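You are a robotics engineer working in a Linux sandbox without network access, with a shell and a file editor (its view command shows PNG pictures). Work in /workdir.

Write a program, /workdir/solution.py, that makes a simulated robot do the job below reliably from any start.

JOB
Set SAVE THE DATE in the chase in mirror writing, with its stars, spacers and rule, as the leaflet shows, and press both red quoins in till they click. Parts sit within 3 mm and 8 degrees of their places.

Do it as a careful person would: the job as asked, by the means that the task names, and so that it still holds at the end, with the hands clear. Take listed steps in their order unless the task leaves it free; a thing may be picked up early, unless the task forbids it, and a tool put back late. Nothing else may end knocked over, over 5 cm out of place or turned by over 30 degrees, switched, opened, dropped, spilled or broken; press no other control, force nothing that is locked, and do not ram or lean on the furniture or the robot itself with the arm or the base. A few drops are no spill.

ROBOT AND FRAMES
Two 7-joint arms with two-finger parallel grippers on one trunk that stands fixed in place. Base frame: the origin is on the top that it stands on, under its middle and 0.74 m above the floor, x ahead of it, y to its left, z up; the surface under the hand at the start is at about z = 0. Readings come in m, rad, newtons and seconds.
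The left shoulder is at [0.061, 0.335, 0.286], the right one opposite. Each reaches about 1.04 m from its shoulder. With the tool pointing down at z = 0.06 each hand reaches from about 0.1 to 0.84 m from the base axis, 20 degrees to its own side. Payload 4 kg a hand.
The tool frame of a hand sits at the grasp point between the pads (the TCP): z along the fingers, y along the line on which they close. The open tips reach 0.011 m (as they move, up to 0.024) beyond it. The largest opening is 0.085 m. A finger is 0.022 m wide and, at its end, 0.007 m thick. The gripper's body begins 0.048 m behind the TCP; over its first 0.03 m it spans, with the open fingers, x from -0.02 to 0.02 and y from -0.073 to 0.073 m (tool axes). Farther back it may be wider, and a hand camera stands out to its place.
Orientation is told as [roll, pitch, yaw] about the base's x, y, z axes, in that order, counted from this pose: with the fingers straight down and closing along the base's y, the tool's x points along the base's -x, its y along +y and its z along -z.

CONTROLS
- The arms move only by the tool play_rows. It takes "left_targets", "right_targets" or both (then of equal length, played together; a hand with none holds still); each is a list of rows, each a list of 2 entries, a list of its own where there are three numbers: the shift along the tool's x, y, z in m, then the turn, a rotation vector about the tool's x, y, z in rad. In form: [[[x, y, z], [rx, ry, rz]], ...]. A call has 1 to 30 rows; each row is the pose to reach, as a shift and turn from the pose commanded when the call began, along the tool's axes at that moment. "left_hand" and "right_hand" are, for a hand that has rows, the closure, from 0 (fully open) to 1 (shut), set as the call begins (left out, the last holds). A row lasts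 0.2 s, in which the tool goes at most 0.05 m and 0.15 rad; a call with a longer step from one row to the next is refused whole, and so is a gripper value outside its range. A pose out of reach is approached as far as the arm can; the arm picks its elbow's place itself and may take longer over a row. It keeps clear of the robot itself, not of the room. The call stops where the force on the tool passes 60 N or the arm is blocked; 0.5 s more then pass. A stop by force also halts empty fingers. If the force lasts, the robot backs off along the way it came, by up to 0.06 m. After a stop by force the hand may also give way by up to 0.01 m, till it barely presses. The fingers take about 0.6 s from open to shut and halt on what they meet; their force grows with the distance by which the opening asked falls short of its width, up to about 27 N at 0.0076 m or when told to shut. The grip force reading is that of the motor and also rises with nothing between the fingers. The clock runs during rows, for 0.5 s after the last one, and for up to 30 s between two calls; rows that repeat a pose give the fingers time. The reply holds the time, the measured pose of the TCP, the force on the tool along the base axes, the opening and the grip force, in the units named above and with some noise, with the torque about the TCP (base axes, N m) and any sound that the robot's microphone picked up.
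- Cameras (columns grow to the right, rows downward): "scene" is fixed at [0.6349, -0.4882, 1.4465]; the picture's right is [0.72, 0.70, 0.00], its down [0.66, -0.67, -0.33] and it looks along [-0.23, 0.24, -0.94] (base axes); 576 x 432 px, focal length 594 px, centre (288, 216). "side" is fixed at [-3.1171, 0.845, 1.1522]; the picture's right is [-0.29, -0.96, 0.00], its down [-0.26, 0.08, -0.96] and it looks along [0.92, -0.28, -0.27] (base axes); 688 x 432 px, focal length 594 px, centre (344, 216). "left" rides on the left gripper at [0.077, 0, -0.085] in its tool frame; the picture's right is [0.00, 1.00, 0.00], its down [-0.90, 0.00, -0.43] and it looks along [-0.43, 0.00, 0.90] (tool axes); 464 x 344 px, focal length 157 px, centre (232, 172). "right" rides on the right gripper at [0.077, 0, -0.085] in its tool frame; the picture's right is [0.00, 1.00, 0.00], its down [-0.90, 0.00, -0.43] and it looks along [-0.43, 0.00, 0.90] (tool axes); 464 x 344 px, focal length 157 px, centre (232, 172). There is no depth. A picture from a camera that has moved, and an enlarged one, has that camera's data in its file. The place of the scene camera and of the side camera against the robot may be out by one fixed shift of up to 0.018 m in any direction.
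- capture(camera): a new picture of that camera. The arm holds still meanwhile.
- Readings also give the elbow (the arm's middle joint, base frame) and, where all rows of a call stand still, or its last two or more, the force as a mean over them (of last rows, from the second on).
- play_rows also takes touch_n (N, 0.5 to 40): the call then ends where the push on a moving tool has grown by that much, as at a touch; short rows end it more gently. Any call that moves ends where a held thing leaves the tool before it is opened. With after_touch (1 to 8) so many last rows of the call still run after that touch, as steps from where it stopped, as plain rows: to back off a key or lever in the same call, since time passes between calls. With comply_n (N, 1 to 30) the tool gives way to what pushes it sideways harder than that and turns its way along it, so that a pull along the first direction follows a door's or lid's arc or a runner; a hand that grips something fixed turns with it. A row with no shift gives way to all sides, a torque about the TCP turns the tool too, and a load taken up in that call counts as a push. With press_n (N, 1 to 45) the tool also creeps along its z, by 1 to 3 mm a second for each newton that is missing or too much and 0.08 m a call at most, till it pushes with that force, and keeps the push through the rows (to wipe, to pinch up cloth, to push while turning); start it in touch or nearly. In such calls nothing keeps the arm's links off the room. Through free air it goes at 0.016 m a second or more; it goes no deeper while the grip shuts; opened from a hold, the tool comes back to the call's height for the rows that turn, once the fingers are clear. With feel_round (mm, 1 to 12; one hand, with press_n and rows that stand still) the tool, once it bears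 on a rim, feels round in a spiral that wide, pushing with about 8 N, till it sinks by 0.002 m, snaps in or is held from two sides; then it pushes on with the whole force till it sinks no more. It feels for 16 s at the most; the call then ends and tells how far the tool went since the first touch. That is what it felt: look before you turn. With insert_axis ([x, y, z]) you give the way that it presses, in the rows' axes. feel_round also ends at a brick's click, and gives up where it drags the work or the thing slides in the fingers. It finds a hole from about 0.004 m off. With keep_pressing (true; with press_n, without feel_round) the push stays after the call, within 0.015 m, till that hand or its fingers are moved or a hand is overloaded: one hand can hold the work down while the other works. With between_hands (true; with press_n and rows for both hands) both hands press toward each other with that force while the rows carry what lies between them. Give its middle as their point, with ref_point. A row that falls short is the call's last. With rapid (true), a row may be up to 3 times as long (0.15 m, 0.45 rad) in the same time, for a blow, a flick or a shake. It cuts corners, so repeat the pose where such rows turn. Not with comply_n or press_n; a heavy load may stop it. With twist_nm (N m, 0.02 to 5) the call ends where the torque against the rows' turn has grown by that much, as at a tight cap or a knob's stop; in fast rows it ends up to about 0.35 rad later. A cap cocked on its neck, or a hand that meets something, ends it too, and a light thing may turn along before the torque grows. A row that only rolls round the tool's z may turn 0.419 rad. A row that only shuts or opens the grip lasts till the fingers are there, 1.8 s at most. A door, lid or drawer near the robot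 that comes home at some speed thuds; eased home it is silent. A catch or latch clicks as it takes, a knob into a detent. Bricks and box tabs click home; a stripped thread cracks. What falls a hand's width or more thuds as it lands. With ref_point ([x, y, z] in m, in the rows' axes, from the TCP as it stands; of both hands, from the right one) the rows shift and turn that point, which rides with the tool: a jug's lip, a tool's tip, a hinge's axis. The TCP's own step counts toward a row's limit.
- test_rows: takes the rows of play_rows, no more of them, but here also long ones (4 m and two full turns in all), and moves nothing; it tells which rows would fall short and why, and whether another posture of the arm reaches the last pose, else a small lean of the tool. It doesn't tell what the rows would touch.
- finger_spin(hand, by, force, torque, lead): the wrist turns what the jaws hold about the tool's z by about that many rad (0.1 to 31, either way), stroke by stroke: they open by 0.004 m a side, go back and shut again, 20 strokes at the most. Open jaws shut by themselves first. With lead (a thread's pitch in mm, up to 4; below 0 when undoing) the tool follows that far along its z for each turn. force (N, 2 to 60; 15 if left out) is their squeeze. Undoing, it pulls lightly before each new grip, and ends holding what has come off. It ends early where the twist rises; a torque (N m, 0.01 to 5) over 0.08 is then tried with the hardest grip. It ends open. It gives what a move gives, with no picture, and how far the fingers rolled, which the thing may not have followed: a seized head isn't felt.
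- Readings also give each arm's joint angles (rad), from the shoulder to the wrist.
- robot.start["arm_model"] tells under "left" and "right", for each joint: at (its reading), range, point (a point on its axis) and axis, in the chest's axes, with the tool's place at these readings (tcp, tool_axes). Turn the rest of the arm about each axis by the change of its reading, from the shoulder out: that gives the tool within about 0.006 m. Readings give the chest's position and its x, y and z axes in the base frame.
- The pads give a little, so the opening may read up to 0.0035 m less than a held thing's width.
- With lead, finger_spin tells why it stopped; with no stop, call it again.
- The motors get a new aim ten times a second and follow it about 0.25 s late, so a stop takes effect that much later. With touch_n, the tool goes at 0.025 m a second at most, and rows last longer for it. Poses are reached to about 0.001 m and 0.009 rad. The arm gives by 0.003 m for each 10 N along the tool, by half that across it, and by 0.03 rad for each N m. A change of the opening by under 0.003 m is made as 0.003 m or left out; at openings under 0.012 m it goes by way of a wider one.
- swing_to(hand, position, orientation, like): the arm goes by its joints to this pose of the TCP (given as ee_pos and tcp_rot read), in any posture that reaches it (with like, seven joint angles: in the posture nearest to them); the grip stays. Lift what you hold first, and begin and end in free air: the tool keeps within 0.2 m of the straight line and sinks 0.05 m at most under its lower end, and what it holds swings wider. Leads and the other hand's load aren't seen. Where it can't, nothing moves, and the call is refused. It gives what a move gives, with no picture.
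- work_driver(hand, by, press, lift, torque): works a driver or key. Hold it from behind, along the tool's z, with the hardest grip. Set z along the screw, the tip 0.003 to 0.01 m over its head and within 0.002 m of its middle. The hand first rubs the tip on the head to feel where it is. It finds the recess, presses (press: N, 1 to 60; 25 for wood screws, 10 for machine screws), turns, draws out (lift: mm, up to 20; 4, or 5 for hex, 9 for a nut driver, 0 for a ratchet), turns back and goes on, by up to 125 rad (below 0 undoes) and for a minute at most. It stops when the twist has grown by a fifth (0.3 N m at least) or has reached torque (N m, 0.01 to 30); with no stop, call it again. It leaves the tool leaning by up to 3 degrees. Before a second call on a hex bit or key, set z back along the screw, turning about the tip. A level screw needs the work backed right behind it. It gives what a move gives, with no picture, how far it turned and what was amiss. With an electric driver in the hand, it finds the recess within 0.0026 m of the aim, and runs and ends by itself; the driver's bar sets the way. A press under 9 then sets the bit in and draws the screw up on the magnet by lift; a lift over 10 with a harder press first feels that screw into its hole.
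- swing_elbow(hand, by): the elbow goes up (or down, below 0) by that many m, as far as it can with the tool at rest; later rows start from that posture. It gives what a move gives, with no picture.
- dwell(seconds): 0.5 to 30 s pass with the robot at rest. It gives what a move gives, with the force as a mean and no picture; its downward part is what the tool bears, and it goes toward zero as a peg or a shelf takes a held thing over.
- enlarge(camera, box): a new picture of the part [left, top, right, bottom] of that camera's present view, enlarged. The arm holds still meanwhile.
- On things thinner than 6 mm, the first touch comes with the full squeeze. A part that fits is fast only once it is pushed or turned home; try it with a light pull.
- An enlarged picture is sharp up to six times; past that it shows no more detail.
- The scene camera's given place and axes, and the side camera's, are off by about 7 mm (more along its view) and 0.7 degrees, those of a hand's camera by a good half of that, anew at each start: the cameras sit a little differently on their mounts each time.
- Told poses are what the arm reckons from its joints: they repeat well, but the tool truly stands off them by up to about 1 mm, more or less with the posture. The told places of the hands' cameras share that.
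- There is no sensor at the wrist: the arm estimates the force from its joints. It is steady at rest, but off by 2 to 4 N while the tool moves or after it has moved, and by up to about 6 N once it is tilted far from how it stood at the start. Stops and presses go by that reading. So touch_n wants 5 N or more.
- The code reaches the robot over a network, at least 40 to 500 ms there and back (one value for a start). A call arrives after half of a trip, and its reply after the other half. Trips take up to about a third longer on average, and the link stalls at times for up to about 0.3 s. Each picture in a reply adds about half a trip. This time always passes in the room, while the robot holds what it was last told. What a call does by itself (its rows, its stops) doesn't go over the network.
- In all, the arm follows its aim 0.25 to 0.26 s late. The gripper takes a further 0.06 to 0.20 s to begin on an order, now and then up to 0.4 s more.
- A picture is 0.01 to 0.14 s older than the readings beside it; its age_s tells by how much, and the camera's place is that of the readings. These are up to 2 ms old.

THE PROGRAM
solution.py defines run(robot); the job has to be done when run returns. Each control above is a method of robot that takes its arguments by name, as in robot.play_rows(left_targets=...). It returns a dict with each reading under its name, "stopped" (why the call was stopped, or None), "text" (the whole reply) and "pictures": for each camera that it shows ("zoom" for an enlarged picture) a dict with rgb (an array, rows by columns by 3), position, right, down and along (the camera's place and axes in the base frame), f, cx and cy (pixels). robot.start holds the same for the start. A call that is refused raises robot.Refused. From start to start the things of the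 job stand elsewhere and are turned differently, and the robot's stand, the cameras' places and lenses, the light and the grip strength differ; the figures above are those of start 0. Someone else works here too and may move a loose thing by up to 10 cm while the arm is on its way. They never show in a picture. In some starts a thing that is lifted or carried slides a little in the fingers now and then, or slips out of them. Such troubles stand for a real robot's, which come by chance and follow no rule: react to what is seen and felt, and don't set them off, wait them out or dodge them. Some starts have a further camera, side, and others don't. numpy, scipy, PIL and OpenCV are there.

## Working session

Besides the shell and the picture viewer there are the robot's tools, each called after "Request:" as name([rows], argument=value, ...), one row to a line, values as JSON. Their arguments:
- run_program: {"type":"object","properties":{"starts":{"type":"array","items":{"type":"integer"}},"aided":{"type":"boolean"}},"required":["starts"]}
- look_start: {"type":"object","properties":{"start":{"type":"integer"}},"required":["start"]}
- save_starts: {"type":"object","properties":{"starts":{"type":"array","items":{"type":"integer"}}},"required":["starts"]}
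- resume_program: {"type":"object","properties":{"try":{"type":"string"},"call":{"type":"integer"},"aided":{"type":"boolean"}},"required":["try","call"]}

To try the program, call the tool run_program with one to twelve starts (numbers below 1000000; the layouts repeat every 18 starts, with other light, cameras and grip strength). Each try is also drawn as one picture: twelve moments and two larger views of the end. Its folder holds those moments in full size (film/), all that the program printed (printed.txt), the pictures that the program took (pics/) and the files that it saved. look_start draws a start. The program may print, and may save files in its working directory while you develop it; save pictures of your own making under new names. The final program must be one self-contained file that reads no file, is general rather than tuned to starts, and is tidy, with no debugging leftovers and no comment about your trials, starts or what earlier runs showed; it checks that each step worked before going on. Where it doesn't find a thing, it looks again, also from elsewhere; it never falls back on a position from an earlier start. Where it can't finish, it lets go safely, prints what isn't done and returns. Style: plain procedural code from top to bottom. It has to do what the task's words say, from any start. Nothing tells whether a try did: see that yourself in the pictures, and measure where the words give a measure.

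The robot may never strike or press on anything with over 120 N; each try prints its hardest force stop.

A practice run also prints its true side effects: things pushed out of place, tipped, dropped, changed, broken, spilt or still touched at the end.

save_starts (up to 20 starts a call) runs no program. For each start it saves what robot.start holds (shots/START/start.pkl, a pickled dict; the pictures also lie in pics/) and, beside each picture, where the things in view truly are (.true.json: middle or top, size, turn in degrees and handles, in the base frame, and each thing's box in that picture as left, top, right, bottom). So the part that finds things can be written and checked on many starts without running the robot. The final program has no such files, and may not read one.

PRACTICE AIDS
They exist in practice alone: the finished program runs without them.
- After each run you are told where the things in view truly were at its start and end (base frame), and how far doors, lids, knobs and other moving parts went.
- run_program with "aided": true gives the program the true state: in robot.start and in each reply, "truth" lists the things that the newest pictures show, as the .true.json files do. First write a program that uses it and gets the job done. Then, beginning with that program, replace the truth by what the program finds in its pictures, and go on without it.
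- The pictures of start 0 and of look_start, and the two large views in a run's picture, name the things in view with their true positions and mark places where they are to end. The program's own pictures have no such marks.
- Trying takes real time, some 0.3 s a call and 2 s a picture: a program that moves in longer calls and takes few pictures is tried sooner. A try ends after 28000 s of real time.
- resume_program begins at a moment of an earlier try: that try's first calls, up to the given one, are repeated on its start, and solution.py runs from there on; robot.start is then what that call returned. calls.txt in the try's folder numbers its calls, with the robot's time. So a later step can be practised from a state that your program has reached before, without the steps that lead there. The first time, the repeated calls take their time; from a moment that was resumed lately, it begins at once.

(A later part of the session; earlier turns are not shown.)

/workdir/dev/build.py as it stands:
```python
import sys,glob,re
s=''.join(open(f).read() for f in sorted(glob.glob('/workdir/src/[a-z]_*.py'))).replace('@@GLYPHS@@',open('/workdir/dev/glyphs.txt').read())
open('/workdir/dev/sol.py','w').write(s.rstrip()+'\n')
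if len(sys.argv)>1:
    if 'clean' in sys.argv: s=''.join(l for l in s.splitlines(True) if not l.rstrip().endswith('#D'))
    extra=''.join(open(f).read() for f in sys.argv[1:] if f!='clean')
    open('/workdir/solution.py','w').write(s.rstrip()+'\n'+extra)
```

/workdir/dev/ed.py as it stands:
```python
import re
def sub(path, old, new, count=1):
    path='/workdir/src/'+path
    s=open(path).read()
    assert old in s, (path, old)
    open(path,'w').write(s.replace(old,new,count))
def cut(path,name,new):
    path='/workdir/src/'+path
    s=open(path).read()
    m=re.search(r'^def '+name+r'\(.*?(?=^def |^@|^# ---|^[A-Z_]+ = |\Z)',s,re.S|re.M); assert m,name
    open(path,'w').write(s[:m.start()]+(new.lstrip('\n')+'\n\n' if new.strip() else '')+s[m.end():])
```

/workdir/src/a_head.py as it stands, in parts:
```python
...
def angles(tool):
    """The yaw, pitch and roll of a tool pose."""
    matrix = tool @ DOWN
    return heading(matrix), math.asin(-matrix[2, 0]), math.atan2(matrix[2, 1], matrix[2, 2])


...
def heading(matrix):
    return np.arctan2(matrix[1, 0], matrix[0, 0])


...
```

```bash
cd /workdir; python3 - <<'E'
import sys; sys.path.insert(0,'/workdir/dev')
from ed import *
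sub('a_head.py','''    return heading(matrix), math.asin(-matrix[2, 0]), math.atan2(matrix[2, 1], matrix[2, 2])''','''    x, y, z = matrix[2, :3]
    return heading(matrix), math.atan2(-x, math.hypot(y, z)), math.atan2(y, z)''')
E
python3 dev/build.py; cd dev; timeout 570 python3 dr7.py 4 5 10 13 15 16 19 20 23 24 25 26 27 28 29 30 32
```

```text
4 star 0.93 [ 0.268 -0.192  0.001] [ 0.01  0.   -1.  ]
     right cost 4.9 steps 1 across 25 pick [-0.46  0.  ] tw 0.1 scr 0.0 -> [0.4  0.24 0.  ] lean 1.1 tw 0.9 q [ 1.5 -1.6  1.   2.6] t 1.1
     left cost 4.3 steps 0 across 25 pick [-0.47  0.  ] tw 2.1 scr 0.0 -> [0.52 0.22 0.  ] lean 1.1 tw 1.5 q [ 1.5  1.   1.3 -2.7] t 0.4
5 spacer 0.88 [0.294 0.345 0.028] [-0.   -0.34  0.94]
     left cost 1.6 steps 0 across 16 pick [0.05 0.  ] tw 1.8 scr 0.0 -> [0.3  0.42 0.  ] lean -0.3 tw 0.3 q [ 2.2 -0.1  0.6 -0.1] t 0.7
10 E 0.92 [ 0.359 -0.096  0.028] [1.   0.   0.03]
     right cost 6.5 steps 0 across 25 pick [-0.54  0.  ] tw -2.3 scr 1.5 -> [0.18 0.1  0.  ] lean 1.0 tw 1.7 q [ 1.5 -0.8  1.4  2.7] t 0.5
13 T 1.15 [0.346 0.166 0.029] [ 0.11 -0.27  0.96]
     left cost 2.5 steps 0 across 21 pick [-0.03 -0.11] tw -1.7 scr 1.5 -> [0.36 0.1  0.  ] lean -0.3 tw -1.2 q [1.9 0.4 0.7 0.7] t 0.7
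15 N 0.91 [0.319 0.017 0.025] [-0.78  0.62  0.03]
     left cost 1.1 steps 1 across 23 pick [-0.47 -0.04] tw 0.9 scr 0.0 -> [ 0.38 -0.06  0.  ] lean 0.2 tw -1.4 q [ 1.7 -0.3  0.7  1.8] t 0.8
     right cost 4.4 steps 0 across 25 pick [-0.47  0.  ] tw -1.4 scr 0.0 -> [ 0.44 -0.2   0.  ] lean 1.1 tw -2.0 q [ 1.3  0.6  1.6 -2.8] t 0.5
16 spacer 0.88 [ 0.195 -0.078  0.026] [-1.    0.    0.02]
     right cost 6.2 steps 0 across 25 pick [-0.45 -0.  ] tw 1.6 scr 0.0 -> [0.12 0.14 0.  ] lean 1.1 tw 1.5 q [ 1.5 -0.9  1.4  2.7] t 0.8
19 E 1.07 [0.322 0.143 0.026] [ 0.   -0.01  1.  ]
     left cost 0.2 steps 0 across 25 pick [-0.   -0.01] tw -1.0 scr 0.0 -> [0.36 0.2  0.  ] lean -0.0 tw -1.4 q [2.2 0.  0.3 1.4] t 0.4
20 star 0.95 [ 0.4   -0.198  0.011] [ 1.   -0.01 -0.02]
     right cost 0.2 steps 1 across 25 pick [0.02 0.01] tw 0.2 scr 0.0 -> [ 0.4 -0.2  0. ] lean -0.0 tw 2.0 q [2.1 0.  0.4 2. ] t 0.9
     right cost 4.0 steps 0 across 25 pick [-0.47  0.  ] tw -1.1 scr 0.0 -> [ 0.46 -0.22  0.  ] lean 1.1 tw -2.0 q [ 1.2  0.6  1.6 -2.7] t 0.3
23 R 0.97 [ 0.373 -0.314  0.008] [ 0.  0. -1.]
     right cost 3.8 steps 1 across 25 pick [-0.47  0.  ] tw -1.4 scr 0.0 -> [ 0.44 -0.26  0.  ] lean 1.1 tw -2.0 q [ 1.3  0.6  1.6 -2.8] t 0.6
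     right cost 4.4 steps 0 across 25 pick [-0.47  0.  ] tw -1.9 scr 0.0 -> [ 0.46 -0.18  0.  ] lean 1.1 tw -1.8 q [ 1.4  0.7  1.5 -2.7] t 0.4
24 rule 0.87 [ 0.225 -0.347  0.014] [ 0.06 -1.    0.07]
     right cost 48.9 steps 1 across 23 pick [-0.43  0.08] tw 0.5 scr 38.2 -> [0.16 0.06 0.  ] lean 1.2 tw 1.7 q [ 1.5 -0.8  1.5  2.8] t 0.3
     right cost 4.6 steps 0 across 8 pick [-0.47  0.  ] tw 0.0 scr 0.0 -> [0.18 0.1  0.  ] lean 1.1 tw 1.7 q [ 1.4 -0.8  1.5  2.7] t 0.4
25 quoin 0.81 [0.372 0.076 0.022] [-0.79 -0.61  0.03]
     right cost 2.8 steps 1 across 20 pick [ 0.15 -0.03] tw 2.1 scr 0.0 -> [0.18 0.1  0.  ] lean -0.5 tw 1.4 q [1.7 0.6 0.9 0.7] t 1.4
     left cost 6.5 steps 0 across 25 pick [-0.47  0.  ] tw -0.8 scr 0.0 -> [ 0.44 -0.08  0.  ] lean 1.1 tw -1.1 q [ 1.7 -1.4  1.1  2.8] t 0.3
26 N 0.89 [ 0.284 -0.192  0.008] [-0.06  0.04 -1.  ]
     right cost 4.6 steps 1 across 22 pick [-0.43  0.06] tw 1.7 scr 0.0 -> [ 0.46 -0.26  0.  ] lean 1.1 tw -1.8 q [ 1.5  0.7  1.5 -2.8] t 0.7
     right cost 4.3 steps 0 across 22 pick [-0.47  0.  ] tw -1.7 scr 0.0 -> [ 0.48 -0.24  0.  ] lean 1.1 tw -0.6 q [2.4 2.  1.3 2.6] t 0.4
27 H 0.95 [ 0.333 -0.109  0.021] [0.56 0.79 0.24]
     right cost 2.9 steps 1 across 23 pick [ 0.44 -0.27] tw 1.5 scr 0.0 -> [ 0.32 -0.22  0.  ] lean -0.5 tw 0.1 q [1.9 0.  1.  0. ] t 0.7
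     right cost 4.2 steps 0 across 25 pick [-0.47  0.  ] tw 1.7 scr 0.0 -> [ 0.48 -0.24  0.  ] lean 1.1 tw -1.6 q [ 1.6  0.9  1.3 -2.8] t 0.4
28 rule 0.80 [ 0.319 -0.029  0.023] [-0.   -1.    0.08]
     left cost 6.2 steps 1 across 23 pick [-0.47  0.09] tw -2.5 scr 0.0 -> [ 0.18 -0.16  0.  ] lean 1.1 tw -1.6 q [ 1.4 -0.9  1.5  2.6] t 0.9
     right cost 4.2 steps 0 across 8 pick [-0.47  0.  ] tw 0.9 scr 0.0 -> [0.16 0.06 0.  ] lean 1.1 tw 1.9 q [ 1.4 -0.7  1.5  2.8] t 0.3
29 A 0.92 [0.281 0.348 0.017] [ 0. -1.  0.]
     left cost 2.2 steps 1 across 23 pick [-0.2  0. ] tw -0.6 scr 1.5 -> [0.36 0.32 0.  ] lean -0.2 tw 0.9 q [ 2.2 -0.3  0.5 -0.5] t 0.5
     left cost 4.8 steps 0 across 23 pick [-0.47  0.  ] tw 0.8 scr 0.0 -> [0.48 0.34 0.  ] lean 1.1 tw 0.6 q [2.4 2.  1.3 2.6] t 0.3
30 spacer 0.85 [ 0.391 -0.031  0.026] [0.81 0.   0.59]
     left cost 26.2 steps 0 across 25 pick [ 0.44 -0.  ] tw 0.6 scr 21.3 -> [0.24 0.04 0.  ] lean -0.5 tw 1.8 q [ 2.2 -1.   0.6 -0.4] t 0.9
32 quoin 0.92 [ 0.455 -0.08   0.007] [ 1.   -0.01 -0.03]
     right cost 9.7 steps 1 across 20 pick [ 0.91 -0.05] tw 1.5 scr 0.0 -> [0.34 0.26 0.  ] lean 0.9 tw -0.8 q [ 1.6  1.5  0.8 -2.5] t 0.8
     left cost 6.0 steps 0 across 25 pick [-0.47  0.  ] tw -1.0 scr 0.0 -> [0.48 0.28 0.  ] lean 1.1 tw 1.6 q [ 1.5  0.8  1.4 -2.8] t 0.4
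```

```bash
cd /workdir; ls; wc -l src/*.py; cat dev/build.py; cat dev/log.py; ls runs
```

```text
dev
pics
runs
shots
solution.py
src
src_v1
start0
v
  143 src/a_head.py
  374 src/b_see.py
  155 src/b_tell.py
   76 src/c_reach.py
  435 src/d_move.py
  242 src/e_plan.py
  351 src/f_job.py
 1776 total
import sys,glob,re
s=''.join(open(f).read() for f in sorted(glob.glob('/workdir/src/[a-z]_*.py'))).replace('@@GLYPHS@@',open('/workdir/dev/glyphs.txt').read())
open('/workdir/dev/sol.py','w').write(s.rstrip()+'\n')
if len(sys.argv)>1:
    if 'clean' in sys.argv: s=''.join(l for l in s.splitlines(True) if not l.rstrip().endswith('#D'))
    extra=''.join(open(f).read() for f in sys.argv[1:] if f!='clean')
    open('/workdir/solution.py','w').write(s.rstrip()+'\n'+extra)


import pickle, sys, time, traceback, builtins
_LOG = []
_out = open('log.txt', 'w')
def print(*a):
    builtins.print(*a, file=_out, flush=True)
    if a and str(a[0]).startswith(('!', 'Not done', 'END')): builtins.print(*a)
_look, _run = look, run
def look(world, points=None):
    v = _look(world, points)
    c = world.cameras[world.hand]
    _LOG.append(dict(tag=sys._getframe(1).f_code.co_name, h=world.hand, told=v.told, pose=v.pose, f=v.f, centre=v.centre, gains=c.gains,
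                     jpg=cv2.imencode('.png', np.round(v.rgb / c.gains).astype(np.uint8))[1], tool=tool_of(world), chase=world.chase,
                     held=world.held and dict(vars(world.held)), points=points, done=len(world.done)))
    print(f"    [pic {len(_LOG) - 1} {_LOG[-1]['tag']}]")
    return v
def run(robot):
    t = time.time()
    try:
        _run(robot)
    except Exception:
        print('!', traceback.format_exc()[-900:])
    pickle.dump(_LOG, open('log.pkl', 'wb'))
    print('END real', round(time.time() - t), 'pictures', len(_LOG))
002_start1
003_start1
004_start1
005_start1
006_start1
008_start14
009_start1
010_start1
010_start10
011_start1
011_start10
011_start5
011_start8
012_start10
013_start10
014_start0
014_start11
014_start2
014_start3
014_start4
014_start6
014_start7
014_start9
015_start0
015_start12
015_start13
015_start14
015_start15
015_start16
015_start17
015_start9
016_start19
016_start22
016_start24
016_start27
016_start30
016_start35
```

```bash
cd /workdir; cat src/a_head.py; cat src/f_job.py
```

```text
"""Sets SAVE THE DATE in the chase, lays the rule and presses both quoins in.

Lengths are in metres and poses are 4 x 4 matrices. The frame of a part lies in the middle of
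the top of its body, with x along the row, y toward the head of the letter and z up. The frame
of the chase lies in the middle of its top, with the red marks toward -x.
"""
import math
import re
from contextlib import suppress
from functools import lru_cache
from itertools import product
from types import SimpleNamespace

import cv2
import numpy as np
from scipy import ndimage
from scipy.optimize import least_squares
from scipy.spatial.transform import Rotation

# The forme as the leaflet shows it: each row from its closed end to its red mark.
ROWS = ((0.042, ("S", "A", "V", "E", "spacer", "T", "H", "E")),
        (-0.042, ("spacer", "star", "D", "A", "T", "E", "star", "spacer")))

WIDTH = {"S": 0.0158, "A": 0.0227, "V": 0.0232, "E": 0.0197, "T": 0.0208, "H": 0.0238,
         "D": 0.0213, "R": 0.0230, "N": 0.0223, "O": 0.0221, "star": 0.0226,
         "spacer": 0.0160, "quoin": 0.0160, "rule": 0.1200}
DEPTH = dict.fromkeys(WIDTH, 0.0254) | {"rule": 0.0080}
BODY = 0.0205
RELIEF = 0.0025
RULE_STRIPES = 0.117
QUOIN_TAPER, QUOIN_SOLE = 0.0065, 0.009
PLAIN = ("spacer", "quoin", "rule")
SYMMETRIC = ("H", "O", "star") + PLAIN

# Outlines of the raised faces as seen from above, in tenths of a millimetre.
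GLYPHS = {
@@GLYPHS@@    "rule": "-585,8 585,8 585,28 -585,28 / -585,-28 585,-28 585,-8 -585,-8",
}

CHASE_SIZE = (0.210, 0.144)
CHASE_TOP = 0.018
CHASE_BEVEL = 0.0013
CHANNEL_FLOOR = 0.008
CHANNEL_END = 0.0898
RED_MARK = (-0.0973, 0.0113, 0.0239)
CHANNELS = ((0.042, 0.1796, 0.027), (-0.042, 0.1796, 0.027), (0.0, 0.122, 0.010))
TRAY_FLOOR = 0.005
TRAY_RIM, RIM_WIDTH = 0.011, 0.009
TABLE_COLOUR = np.array([0.74, 0.86, 1.0])

# The robot.
SIDE = {"left": 1, "right": -1}
SHOULDER = {hand: np.array([0.06, 0.33 * side, 0.286]) for hand, side in SIDE.items()}
UPPER_ARM, FOREARM, WRIST_TO_TCP = 0.421, 0.3145, 0.3095
NEAREST_WRIST, FARTHEST_WRIST = 0.243, 0.712
CAMERA = np.array([0.077, 0.0, -0.085])
TIP = 0.0243
PAD = 0.011
FULL_OPENING = 0.085
DOWN = np.diag([-1.0, 1.0, -1.0, 1.0])
BITE = 0.008
FINGER_SLACK = 0.005
CARRY_HEIGHT = 0.045
HALF_TURN = np.diag([-1.0, -1.0, 1.0, 1.0])


class Mishap(Exception):
    """A step did not work out and has to be tried afresh."""


class Stuck(Exception):
    """The job cannot go on."""


# ---------------------------------------------------------------------------------- geometry

def pose(position=(0, 0, 0), yaw=0.0, pitch=0.0, roll=0.0):
    (cy, cp, cr), (sy, sp, sr) = ([f(a) for a in (yaw, pitch, roll)] for f in (math.cos, math.sin))
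    return np.array([[cy * cp, cy * sp * sr - sy * cr, cy * sp * cr + sy * sr, position[0]],
                     [sy * cp, sy * sp * sr + cy * cr, sy * sp * cr - cy * sr, position[1]],
                     [-sp, cp * sr, cp * cr, position[2]],
                     [0, 0, 0, 1]])


def tool_pose(position, yaw=0.0, pitch=0.0, roll=0.0):
    return pose(position, yaw, pitch, roll) @ DOWN


def angles(tool):
    """The yaw, pitch and roll of a tool pose."""
    matrix = tool @ DOWN
    x, y, z = matrix[2, :3]
    return heading(matrix), math.atan2(-x, math.hypot(y, z)), math.atan2(y, z)


def straightened(tool):
    """The tool pose with no more than a slight lean."""
    yaw, pitch, _ = angles(tool)
    return tool_pose(tool[:3, 3], yaw, np.clip(pitch, -0.35, 0.35))


def joined(rotation, position=(0, 0, 0)):
    return np.r_[np.c_[rotation, position], [[0, 0, 0, 1]]]


def twisted(matrix, change):
    """The pose after a shift and a rotation vector, both along its own axes."""
    return matrix @ joined(cv2.Rodrigues(np.array(change[3:6], float))[0], change[:3])


def raised(matrix, height):
    return pose((0, 0, height)) @ matrix


def apply(matrix, points):
    return np.asarray(points) @ matrix[:3, :3].T + matrix[:3, 3]


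def heading(matrix):
    return np.arctan2(matrix[1, 0], matrix[0, 0])


def wrap(angle):
    return (angle + np.pi) % (2 * np.pi) - np.pi


def apart(a, b):
    """The distance of two poses over the table."""
    return np.linalg.norm(a[:2, 3] - b[:2, 3])


def size_of(kind):
    return np.array([WIDTH[kind], DEPTH[kind], BODY + RELIEF * (kind in GLYPHS)])


def rectangle(width, depth, x=0.0, y=0.0):
    return np.array([[-1, -1], [1, -1], [1, 1], [-1, 1]]) * [width / 2, depth / 2] + [x, y]


def disc(radius):
    return cv2.getStructuringElement(cv2.MORPH_ELLIPSE, (2 * radius + 1, 2 * radius + 1))


# ---------------------------------------------------------------------------------- handling

def sight(world, kind, expected):
    """Looks closely for a loose part where it is expected. Gives its pose, or None."""
    if kind == "rule":
        view = look(world, corners(expected, 0.16, 0.06))
        rough = find_rule(view, expected[:2, 3], (0.24, 0.24))
        found, support = (None, 0) if rough is None else fit_rule(view, rough)
        seen = [SimpleNamespace(kind="rule", pose=found)] if support > 0.5 else []
    else:
        seen = find_blocks(look(world, corners(expected, 0.06, 0.06)), expected[:3, 3], 0.04, world.chase)
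    stale = [part for part in world.loose if apart(part.pose, expected) < 0.005]
    remember(world, seen)
    world.loose = [part for part in world.loose if all(part is not old for old in stale)]
    for part in seen:
        if part.kind == kind and apart(part.pose, expected) < 0.03:
            reverse = kind in SYMMETRIC and part.pose[:2, 0] @ expected[:2, 0] < 0
            return part.pose @ HALF_TURN if reverse else part.pose
    return None


def close_on(world, grip):
    """Feels the last of the way to a part and shuts the fingers on it."""
    start, goal = tool_of(world), grip.pose @ grip.grasp
    forget(world, grip.pose)
    world.trail = [grip.pose[:3, 3]]
    if feel(world, goal, 9) or row(tool_of(world), goal)[0][2] > 0.003:
        move(world, start, 0.015)
        raise Mishap(f"the fingers met something above the {grip.kind}")
    width = set_fingers(world, 0)
    print(f"  gripped {width} for {grip.across:.4f} err {np.round(np.array(row(goal, tool_of(world))) * 1000, 1).tolist()}")  #D
    if abs(width + 0.001 - grip.across) > (0.0035 if grip.spot is None else 0.0065):
        set_fingers(world, max(width, grip.across) + 2 * FINGER_SLACK)
        move(world, start, 0.015)
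        raise Mishap(f"the fingers did not close on the {grip.kind}")
    world.held = SimpleNamespace(**vars(grip) | {"pose": np.linalg.inv(tool_of(world)) @ grip.pose}, width=width)
    world.held.pose[1, 3] -= apply(world.held.pose, (0, 0, size_of(grip.kind)[2] / 2 - BODY))[1]


def take(world, grip):
    """Picks up an upright part, after a last look at it."""
    travel(world, grip.hand, lifted(grip.pose) @ grip.grasp, opening=grip.across + 2 * FINGER_SLACK)
    found = sight(world, grip.kind, grip.pose)
    if found is None:
        world.mirages.append((grip.kind, grip.pose))
        world.trail = [grip.pose[:3, 3]]
        raise Mishap(f"the {grip.kind} is not where it was")
    print(f"  seen {grip.kind} off {np.round((np.linalg.inv(grip.pose) @ found)[:3, 3] * 1000, 1)} turn {np.degrees(wrap(heading(found) - heading(grip.pose))):.1f}")  #D
    if apart(found, grip.pose) > 0.015 or abs(wrap(heading(found) - heading(grip.pose))) > 0.15:
        raise Mishap(f"the {grip.kind} has moved")
    if apart(found, grip.pose) > 0.003:
        move(world, lifted(found) @ grip.grasp)
    grip.pose = found
    close_on(world, grip)
    world.held.pose[1, 3] = np.median(world.centres[grip.hand] or 0)
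    move(world, lifted(found) @ grip.grasp, 0.015)


def locate_chase(world):
    """Measures where the chase is, from higher up if it is not seen where it was."""
    def fitted(guess):
        view = look(world, corners(guess, *np.add(CHASE_SIZE, 0.02)))
        return view, fit(view, "chase", guess, reaches=(0.008, 0.004, 0.002, 0.001))[0]

    view, found = fitted(world.chase)
    print(f"  chase off {np.round((np.linalg.inv(world.chase) @ found)[:2, 3] * 1000, 2)} turn {np.degrees(wrap(heading(found) - heading(world.chase))):.2f}")  #D
    if not shows_chase(view, found):
        start = tool_of(world)
        move(world, above(world, world.hand, start), 0.03)
        found = find_chase(look(world))
        print(f"! chase doubted {None if found is None else np.round(row(world.chase, found), 4).tolist()}")  #D
        if found is None:
            raise Mishap("the chase is not to be seen")
        world.chase = found
        move(world, start, 0.03)
        found = fitted(found)[1]
    world.chase = found


def locate_held(world):
    """Measures how the part sits in the fingers, where it may have sunk and tilted."""
    held, centres = world.held, world.centres[world.hand]
    expected = tool_of(world) @ held.pose
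    if held.kind == "rule":
        found, support = fit_rule(look(world, corners(expected, 0.15, 0.02)), expected)
    else:
        view = look(world, corners(raised(expected, -0.003), 0.04, 0.04))
        starts = [raised(expected, -sunk) @ pose((0, aside, 0)) for sunk in np.arange(-0.0015, 0.007, 0.0015)
                  for aside in ((0,) if centres else (-0.001, 0, 0.001))]
        found, support = max((fit(view, held.kind, start, (1, 2, 5), (0.001, 0.0007)) for start in starts),
                             key=lambda result: result[1])
        if held.kind not in PLAIN:
            tilted, more = fit(view, held.kind, found, (0, 1, 2, 4, 5))
            print(f"  tilted {np.round(np.array(row(expected, tilted)) * 1000, 1).tolist()} support {more:.2f}")  #D
            if more > support + 0.08 and abs(row(found, tilted)[1][1]) > 0.06:
                found, support = tilted, more
    print(f"  held {np.round(np.array(row(expected, found)) * 1000, 1).tolist()} support {support:.2f} in tool y {(np.linalg.inv(tool_of(world)) @ found)[1, 3] * 1000:.2f}")  #D
    if support < 0.4 and held.kind not in PLAIN:
        raise Mishap(f"the {held.kind} is not seen in the fingers")
    if support >= 0.4:
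        held.pose = np.linalg.inv(tool_of(world)) @ found
        if held.kind not in PLAIN:
            centres.append(held.pose[1, 3])
        held.pose[1, 3] = np.median(centres[-3:] or held.pose[1, 3])


def holding_at(world, place):
    """The tool pose that has the held part at a pose."""
    return place @ np.linalg.inv(world.held.pose)


def held_error(world, place):
    return np.array(row(place, tool_of(world) @ world.held.pose))


def let_go(world, away):
    """Opens the fingers a little and draws them off the part, to a pose."""
    held, world.held = world.held, None
    world.trail = world.trail[:1]
    set_fingers(world, held.width + 0.009)
    move(world, away, 0.02)


def lower(world, entry, seated):
    """Lowers the held part into the chase till it is no higher than seated above its place.
    Where it catches on the rim, it is tried a little to either side."""
    for aside in (0, 0.001, -0.001, 0.002, -0.002):
        aim = entry @ pose((0, aside, 0))
        mouth = raised(aim, CHASE_TOP - CHANNEL_FLOOR + 0.003)
        if feel(world, holding_at(world, mouth), 9) and held_error(world, mouth)[0, 2] > 0.002:
            raise Mishap(f"something is in the way of the {world.held.kind}")
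        print(f"  mouth {np.round(held_error(world, mouth) * 1000, 1).tolist()}")  #D
        touched = feel(world, holding_at(world, raised(aim, -0.005)), 7, 0.002)
        for _ in range(3):
            height = held_error(world, entry)[0, 2]
            print(f"  down {touched} {np.round(held_error(world, entry) * 1000, 1).tolist()} F {reading(world, 'wrist_force')}")  #D
            if height < seated:
                return
            touched = feel(world, raised(tool_of(world), -height - 0.005), 11, 0.002)
            if held_error(world, entry)[0, 2] > max(height - 0.0005, seated):
                print(f"  stays {np.round(held_error(world, entry) * 1000, 1).tolist()}")  #D
                break
        move(world, raised(tool_of(world), CHASE_TOP - CHANNEL_FLOOR + 0.003 - held_error(world, entry)[0, 2]))
    raise Mishap(f"the {world.held.kind} does not go in")


def put(world, place):
    """Sets the held part into the chase, a little short of its place, and slides it home."""
    slides = place.kind not in ("rule", "quoin")
    gap = pose((-0.004 * slides, 0, 0))
    for _ in range(3):
        former = world.chase
        travel(world, world.hand, holding_at(world, lifted(former @ place.pose @ gap)), 0.03)
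        locate_chase(world)
        if apart(former @ place.pose, world.chase @ place.pose) < 0.008:
            break
    locate_held(world)
    world.clicked = False
    home = world.chase @ place.pose
    lower(world, home @ gap, 0.0075 if place.kind == "quoin" else 0.004)
    if slides:
        start = raised(tool_of(world), 0.001)
        goal = pose(home[:3, 0] * (0.001 - held_error(world, home)[0, 0])) @ start
        touched = play(world, [start] + glide(world.hand, start, goal, 0.0015), touch_n=9)
        print(f"  slid {touched is not None} {np.round(held_error(world, home) * 1000, 1).tolist()} F {reading(world, 'wrist_force')}")  #D
    let_go(world, raised(tool_of(world), 0.04))


def matches(kind, found, home):
    """Whether a part at a pose is in its place."""
    print(f"  check {kind} {np.round(np.array(row(home, found)) * 1000, 1).tolist()}")  #D
    flips = [np.eye(4)] + [HALF_TURN] * (kind in SYMMETRIC)
    return any(np.all(np.linalg.norm(row(home, found @ flip), axis=1) < [0.0027, 0.11]) for flip in flips)


def stands_at(view, kind, home):
    """Whether the view shows a part in its place."""
    found, support = fit_rule(view, home) if kind == "rule" else fit(view, kind, home)
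    print(f"  support {kind} {support:.2f}")  #D
    return support > (0.35 if kind in SYMMETRIC else 0.5) and matches(kind, found, home)


def check(world, place):
    """Looks whether a part stands in its place, a second time from higher up if need be."""
    for rise in (0, 0.04):
        if rise:
            move(world, within_reach(world.hand, raised(tool_of(world), rise), 0.01), opening=0.06)
            locate_chase(world)
        home = world.chase @ place.pose
        if stands_at(look(world, corners(home, WIDTH[place.kind] + 0.035, 0.05)), place.kind, home):
            return
    raise Mishap(f"the {place.kind} is not seen in its place")


def press(world, place):
    """Presses a quoin in with the shut fingertips, harder each time, till it clicks."""
    hand, goal = pressing_pose(world, world.chase @ place.pose)
    if hand != world.hand:
        travel(world, hand, raised(goal, 0.04), opening=0.04)
        locate_chase(world)
        hand, goal = pressing_pose(world, world.chase @ place.pose)
    travel(world, hand, raised(goal, 0.04), opening=0)
    for force in (22, 30, 38):
        move(world, raised(goal, 0.01))
        heights = [*np.arange(0.008, -0.0005 * force - 0.006, -0.0015), -0.01, 0.01]
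        play(world, [raised(goal, height) for height in heights], touch_n=force, after_touch=2)
        print(f"  press {force} z {(tool_of(world)[2, 3] - goal[2, 3]) * 1000:.1f} clicked {world.clicked}")  #D
        if world.clicked:
            break
    move(world, raised(goal, 0.03))
    set_fingers(world, 0.04)
    if not world.clicked:
        raise Mishap("the quoin does not click")


def lead_in(world, hand, poses, opening=None):
    """Brings a hand to the first of some poses, then straight on through the others."""
    travel(world, hand, poses[0], 0.03, opening)
    for goal in poses[1:]:
        move(world, goal, 0.02)


def set_down(world, spot):
    """Stands the held part on a free spot."""
    kind, tool = world.held.kind, holding_at(world, spot @ world.held.stance)
    lead_in(world, world.hand, stages(kind, raised(tool, 0.015), 0))
    touched = feel(world, raised(tool, -0.004), 7, 0.002)
    print(f"  set down {touched} {np.round(np.array(row(tool, tool_of(world))) * 1000, 1).tolist()} z {(tool_of(world)[2, 3] - tool[2, 3]) * 1000:.1f} q {reading(world, 'joint angles')}")  #D
    _, high, behind = stages(kind, tool_of(world), 0.03)
    let_go(world, behind)
    rise(world, high[2, 3])


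def relay(world, grip):
    """Picks up a part, whichever way it lies, and stands it on a free spot."""
    poses = stages(grip.kind, grip.pose @ grip.grasp, 0.03)
    lead_in(world, grip.hand, poses, grip.across + 2 * FINGER_SLACK)
    close_on(world, grip)
    rise(world, poses[0][2, 3])
    set_down(world, grip.spot)


def recover(world):
    """After a mishap: lifts the hand clear and puts down what it still holds."""
    if world.blocked:
        unblock(world)
    if world.held:
        rise(world, 0.085)
        cost, spot = best_spot(world, world.held, tool_of(world))
        if cost == np.inf:
            raise Stuck(f"there is no room to put the {world.held.kind} down")
        set_down(world, spot)
    elif world.hand:
        rise(world, 0.085)


def advance(world, place):
    """Takes the next step toward filling a place. Tells whether it is filled."""
    kind, stray = place.kind, None
    if world.trail or all(part.kind != kind for part in world.loose):
        stray = search(world, kind)
        world.trail = [stray.pose[:3, 3]] if stray and not stray.standing else []
        if stray and stray.standing:
            remember(world, [stray])
            stray = None
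        elif stray and matches(kind, stray.pose, world.chase @ place.pose) and (kind != "quoin" or world.clicked):
            return True
    grip = choose_grip(world, place, stray)
    print(("! " if grip.spot is not None else "") + f"{kind}: {grip.hand} cost {grip.cost:.2f} pick {np.round(angles(grip.pose @ grip.grasp)[1:], 2)} twist {twist(grip.hand, grip.pose @ grip.grasp):.1f} clock {world.readings['clock']}" + ("" if grip.spot is None else f" relay steps {grip.steps} to {np.round(grip.spot[:3, 3], 3)} lean {angles(grip.stance @ grip.grasp)[1]:.2f} twist {twist(grip.hand, grip.spot @ grip.stance @ grip.grasp):.1f}"))  #D
    world.tried.append((grip.hand, grip.pose @ grip.grasp))
    if grip.spot is not None:
        relay(world, grip)
        return False
    take(world, grip)
    world.tried.append((grip.hand, world.chase @ place.pose @ grip.grasp))
    put(world, place)
    if kind == "quoin":
        press(world, place)
    check(world, place)
    return True


def fill(world, place):
    """Brings a part of the right kind to a place, trying afresh after each mishap."""
    mishap, world.clicked = None, False
    for _ in range(16):
        try:
            if mishap:
                recover(world)
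            mishap = None
            if advance(world, place):
                world.done.append(place)
                world.trail, world.tried, world.mirages = [], [], []
                return
        except Mishap as reason:
            print(f"! mishap at {world.readings['clock']}: {reason}")  #D
            mishap = reason
    raise Stuck(f"the {place.kind} cannot be set: {mishap}")


def review(world):
    """Looks over the forme from above. Gives the places that are not filled as they should be."""
    doubtful = world.done
    for x in (0.04, -0.04, 0):
        for view in look_down(world, apply(world.chase, (x, 0, 0)), 0.15, 0.21) if doubtful else []:
            chase = fit(view, "chase", world.chase, reaches=(0.004, 0.002, 0.001))[0]
            doubtful = [place for place in doubtful if not stands_at(view, place.kind, chase @ place.pose)]
    return doubtful


def withdraw(world):
    """Puts down what is still held and takes the hands clear of the work."""
    for _ in range(3):
        with suppress(Mishap, Stuck, world.robot.Refused):
            recover(world)
            park(world)
            return


def new_world(robot):
    world = SimpleNamespace(robot=robot, hand=None, held=None, chase=None, room=None, clicked=False, blocked=False,
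                            tools={}, cameras={}, trays=[], loose=[], done=[], trail=[], tried=[], mirages=[],
                            random=np.random.default_rng(0),
                            centres={hand: [] for hand in SIDE},
                            parking={hand: (0.35, 0.25 * side, 0.48) for hand, side in SIDE.items()})
    note(world, robot.start)
    for hand in SIDE:
        camera = make_view(robot.start["pictures"][hand], np.eye(4), 1)
        camera.on_tool = np.linalg.inv(world.tools[hand]) @ camera.told
        camera.size = np.array(camera.rgb.shape[1::-1])
        camera.mount, camera.gains = np.eye(4), 1
        world.cameras[hand] = camera
    return world


def run(robot):
    world = new_world(robot)
    places, amiss = forme(), []
    try:
        raise_hands(world)
        survey(world)
        for place in places:
            fill(world, place)
        amiss = review(world)
    except (Mishap, Stuck, robot.Refused) as reason:
        print(f"Not done, or not checked: {reason}")
    withdraw(world)
    for place in amiss + places[len(world.done):]:
        print(f"Not done: the {place.kind} at {np.round(place.pose[:2, 3], 3)} in the chase")
```

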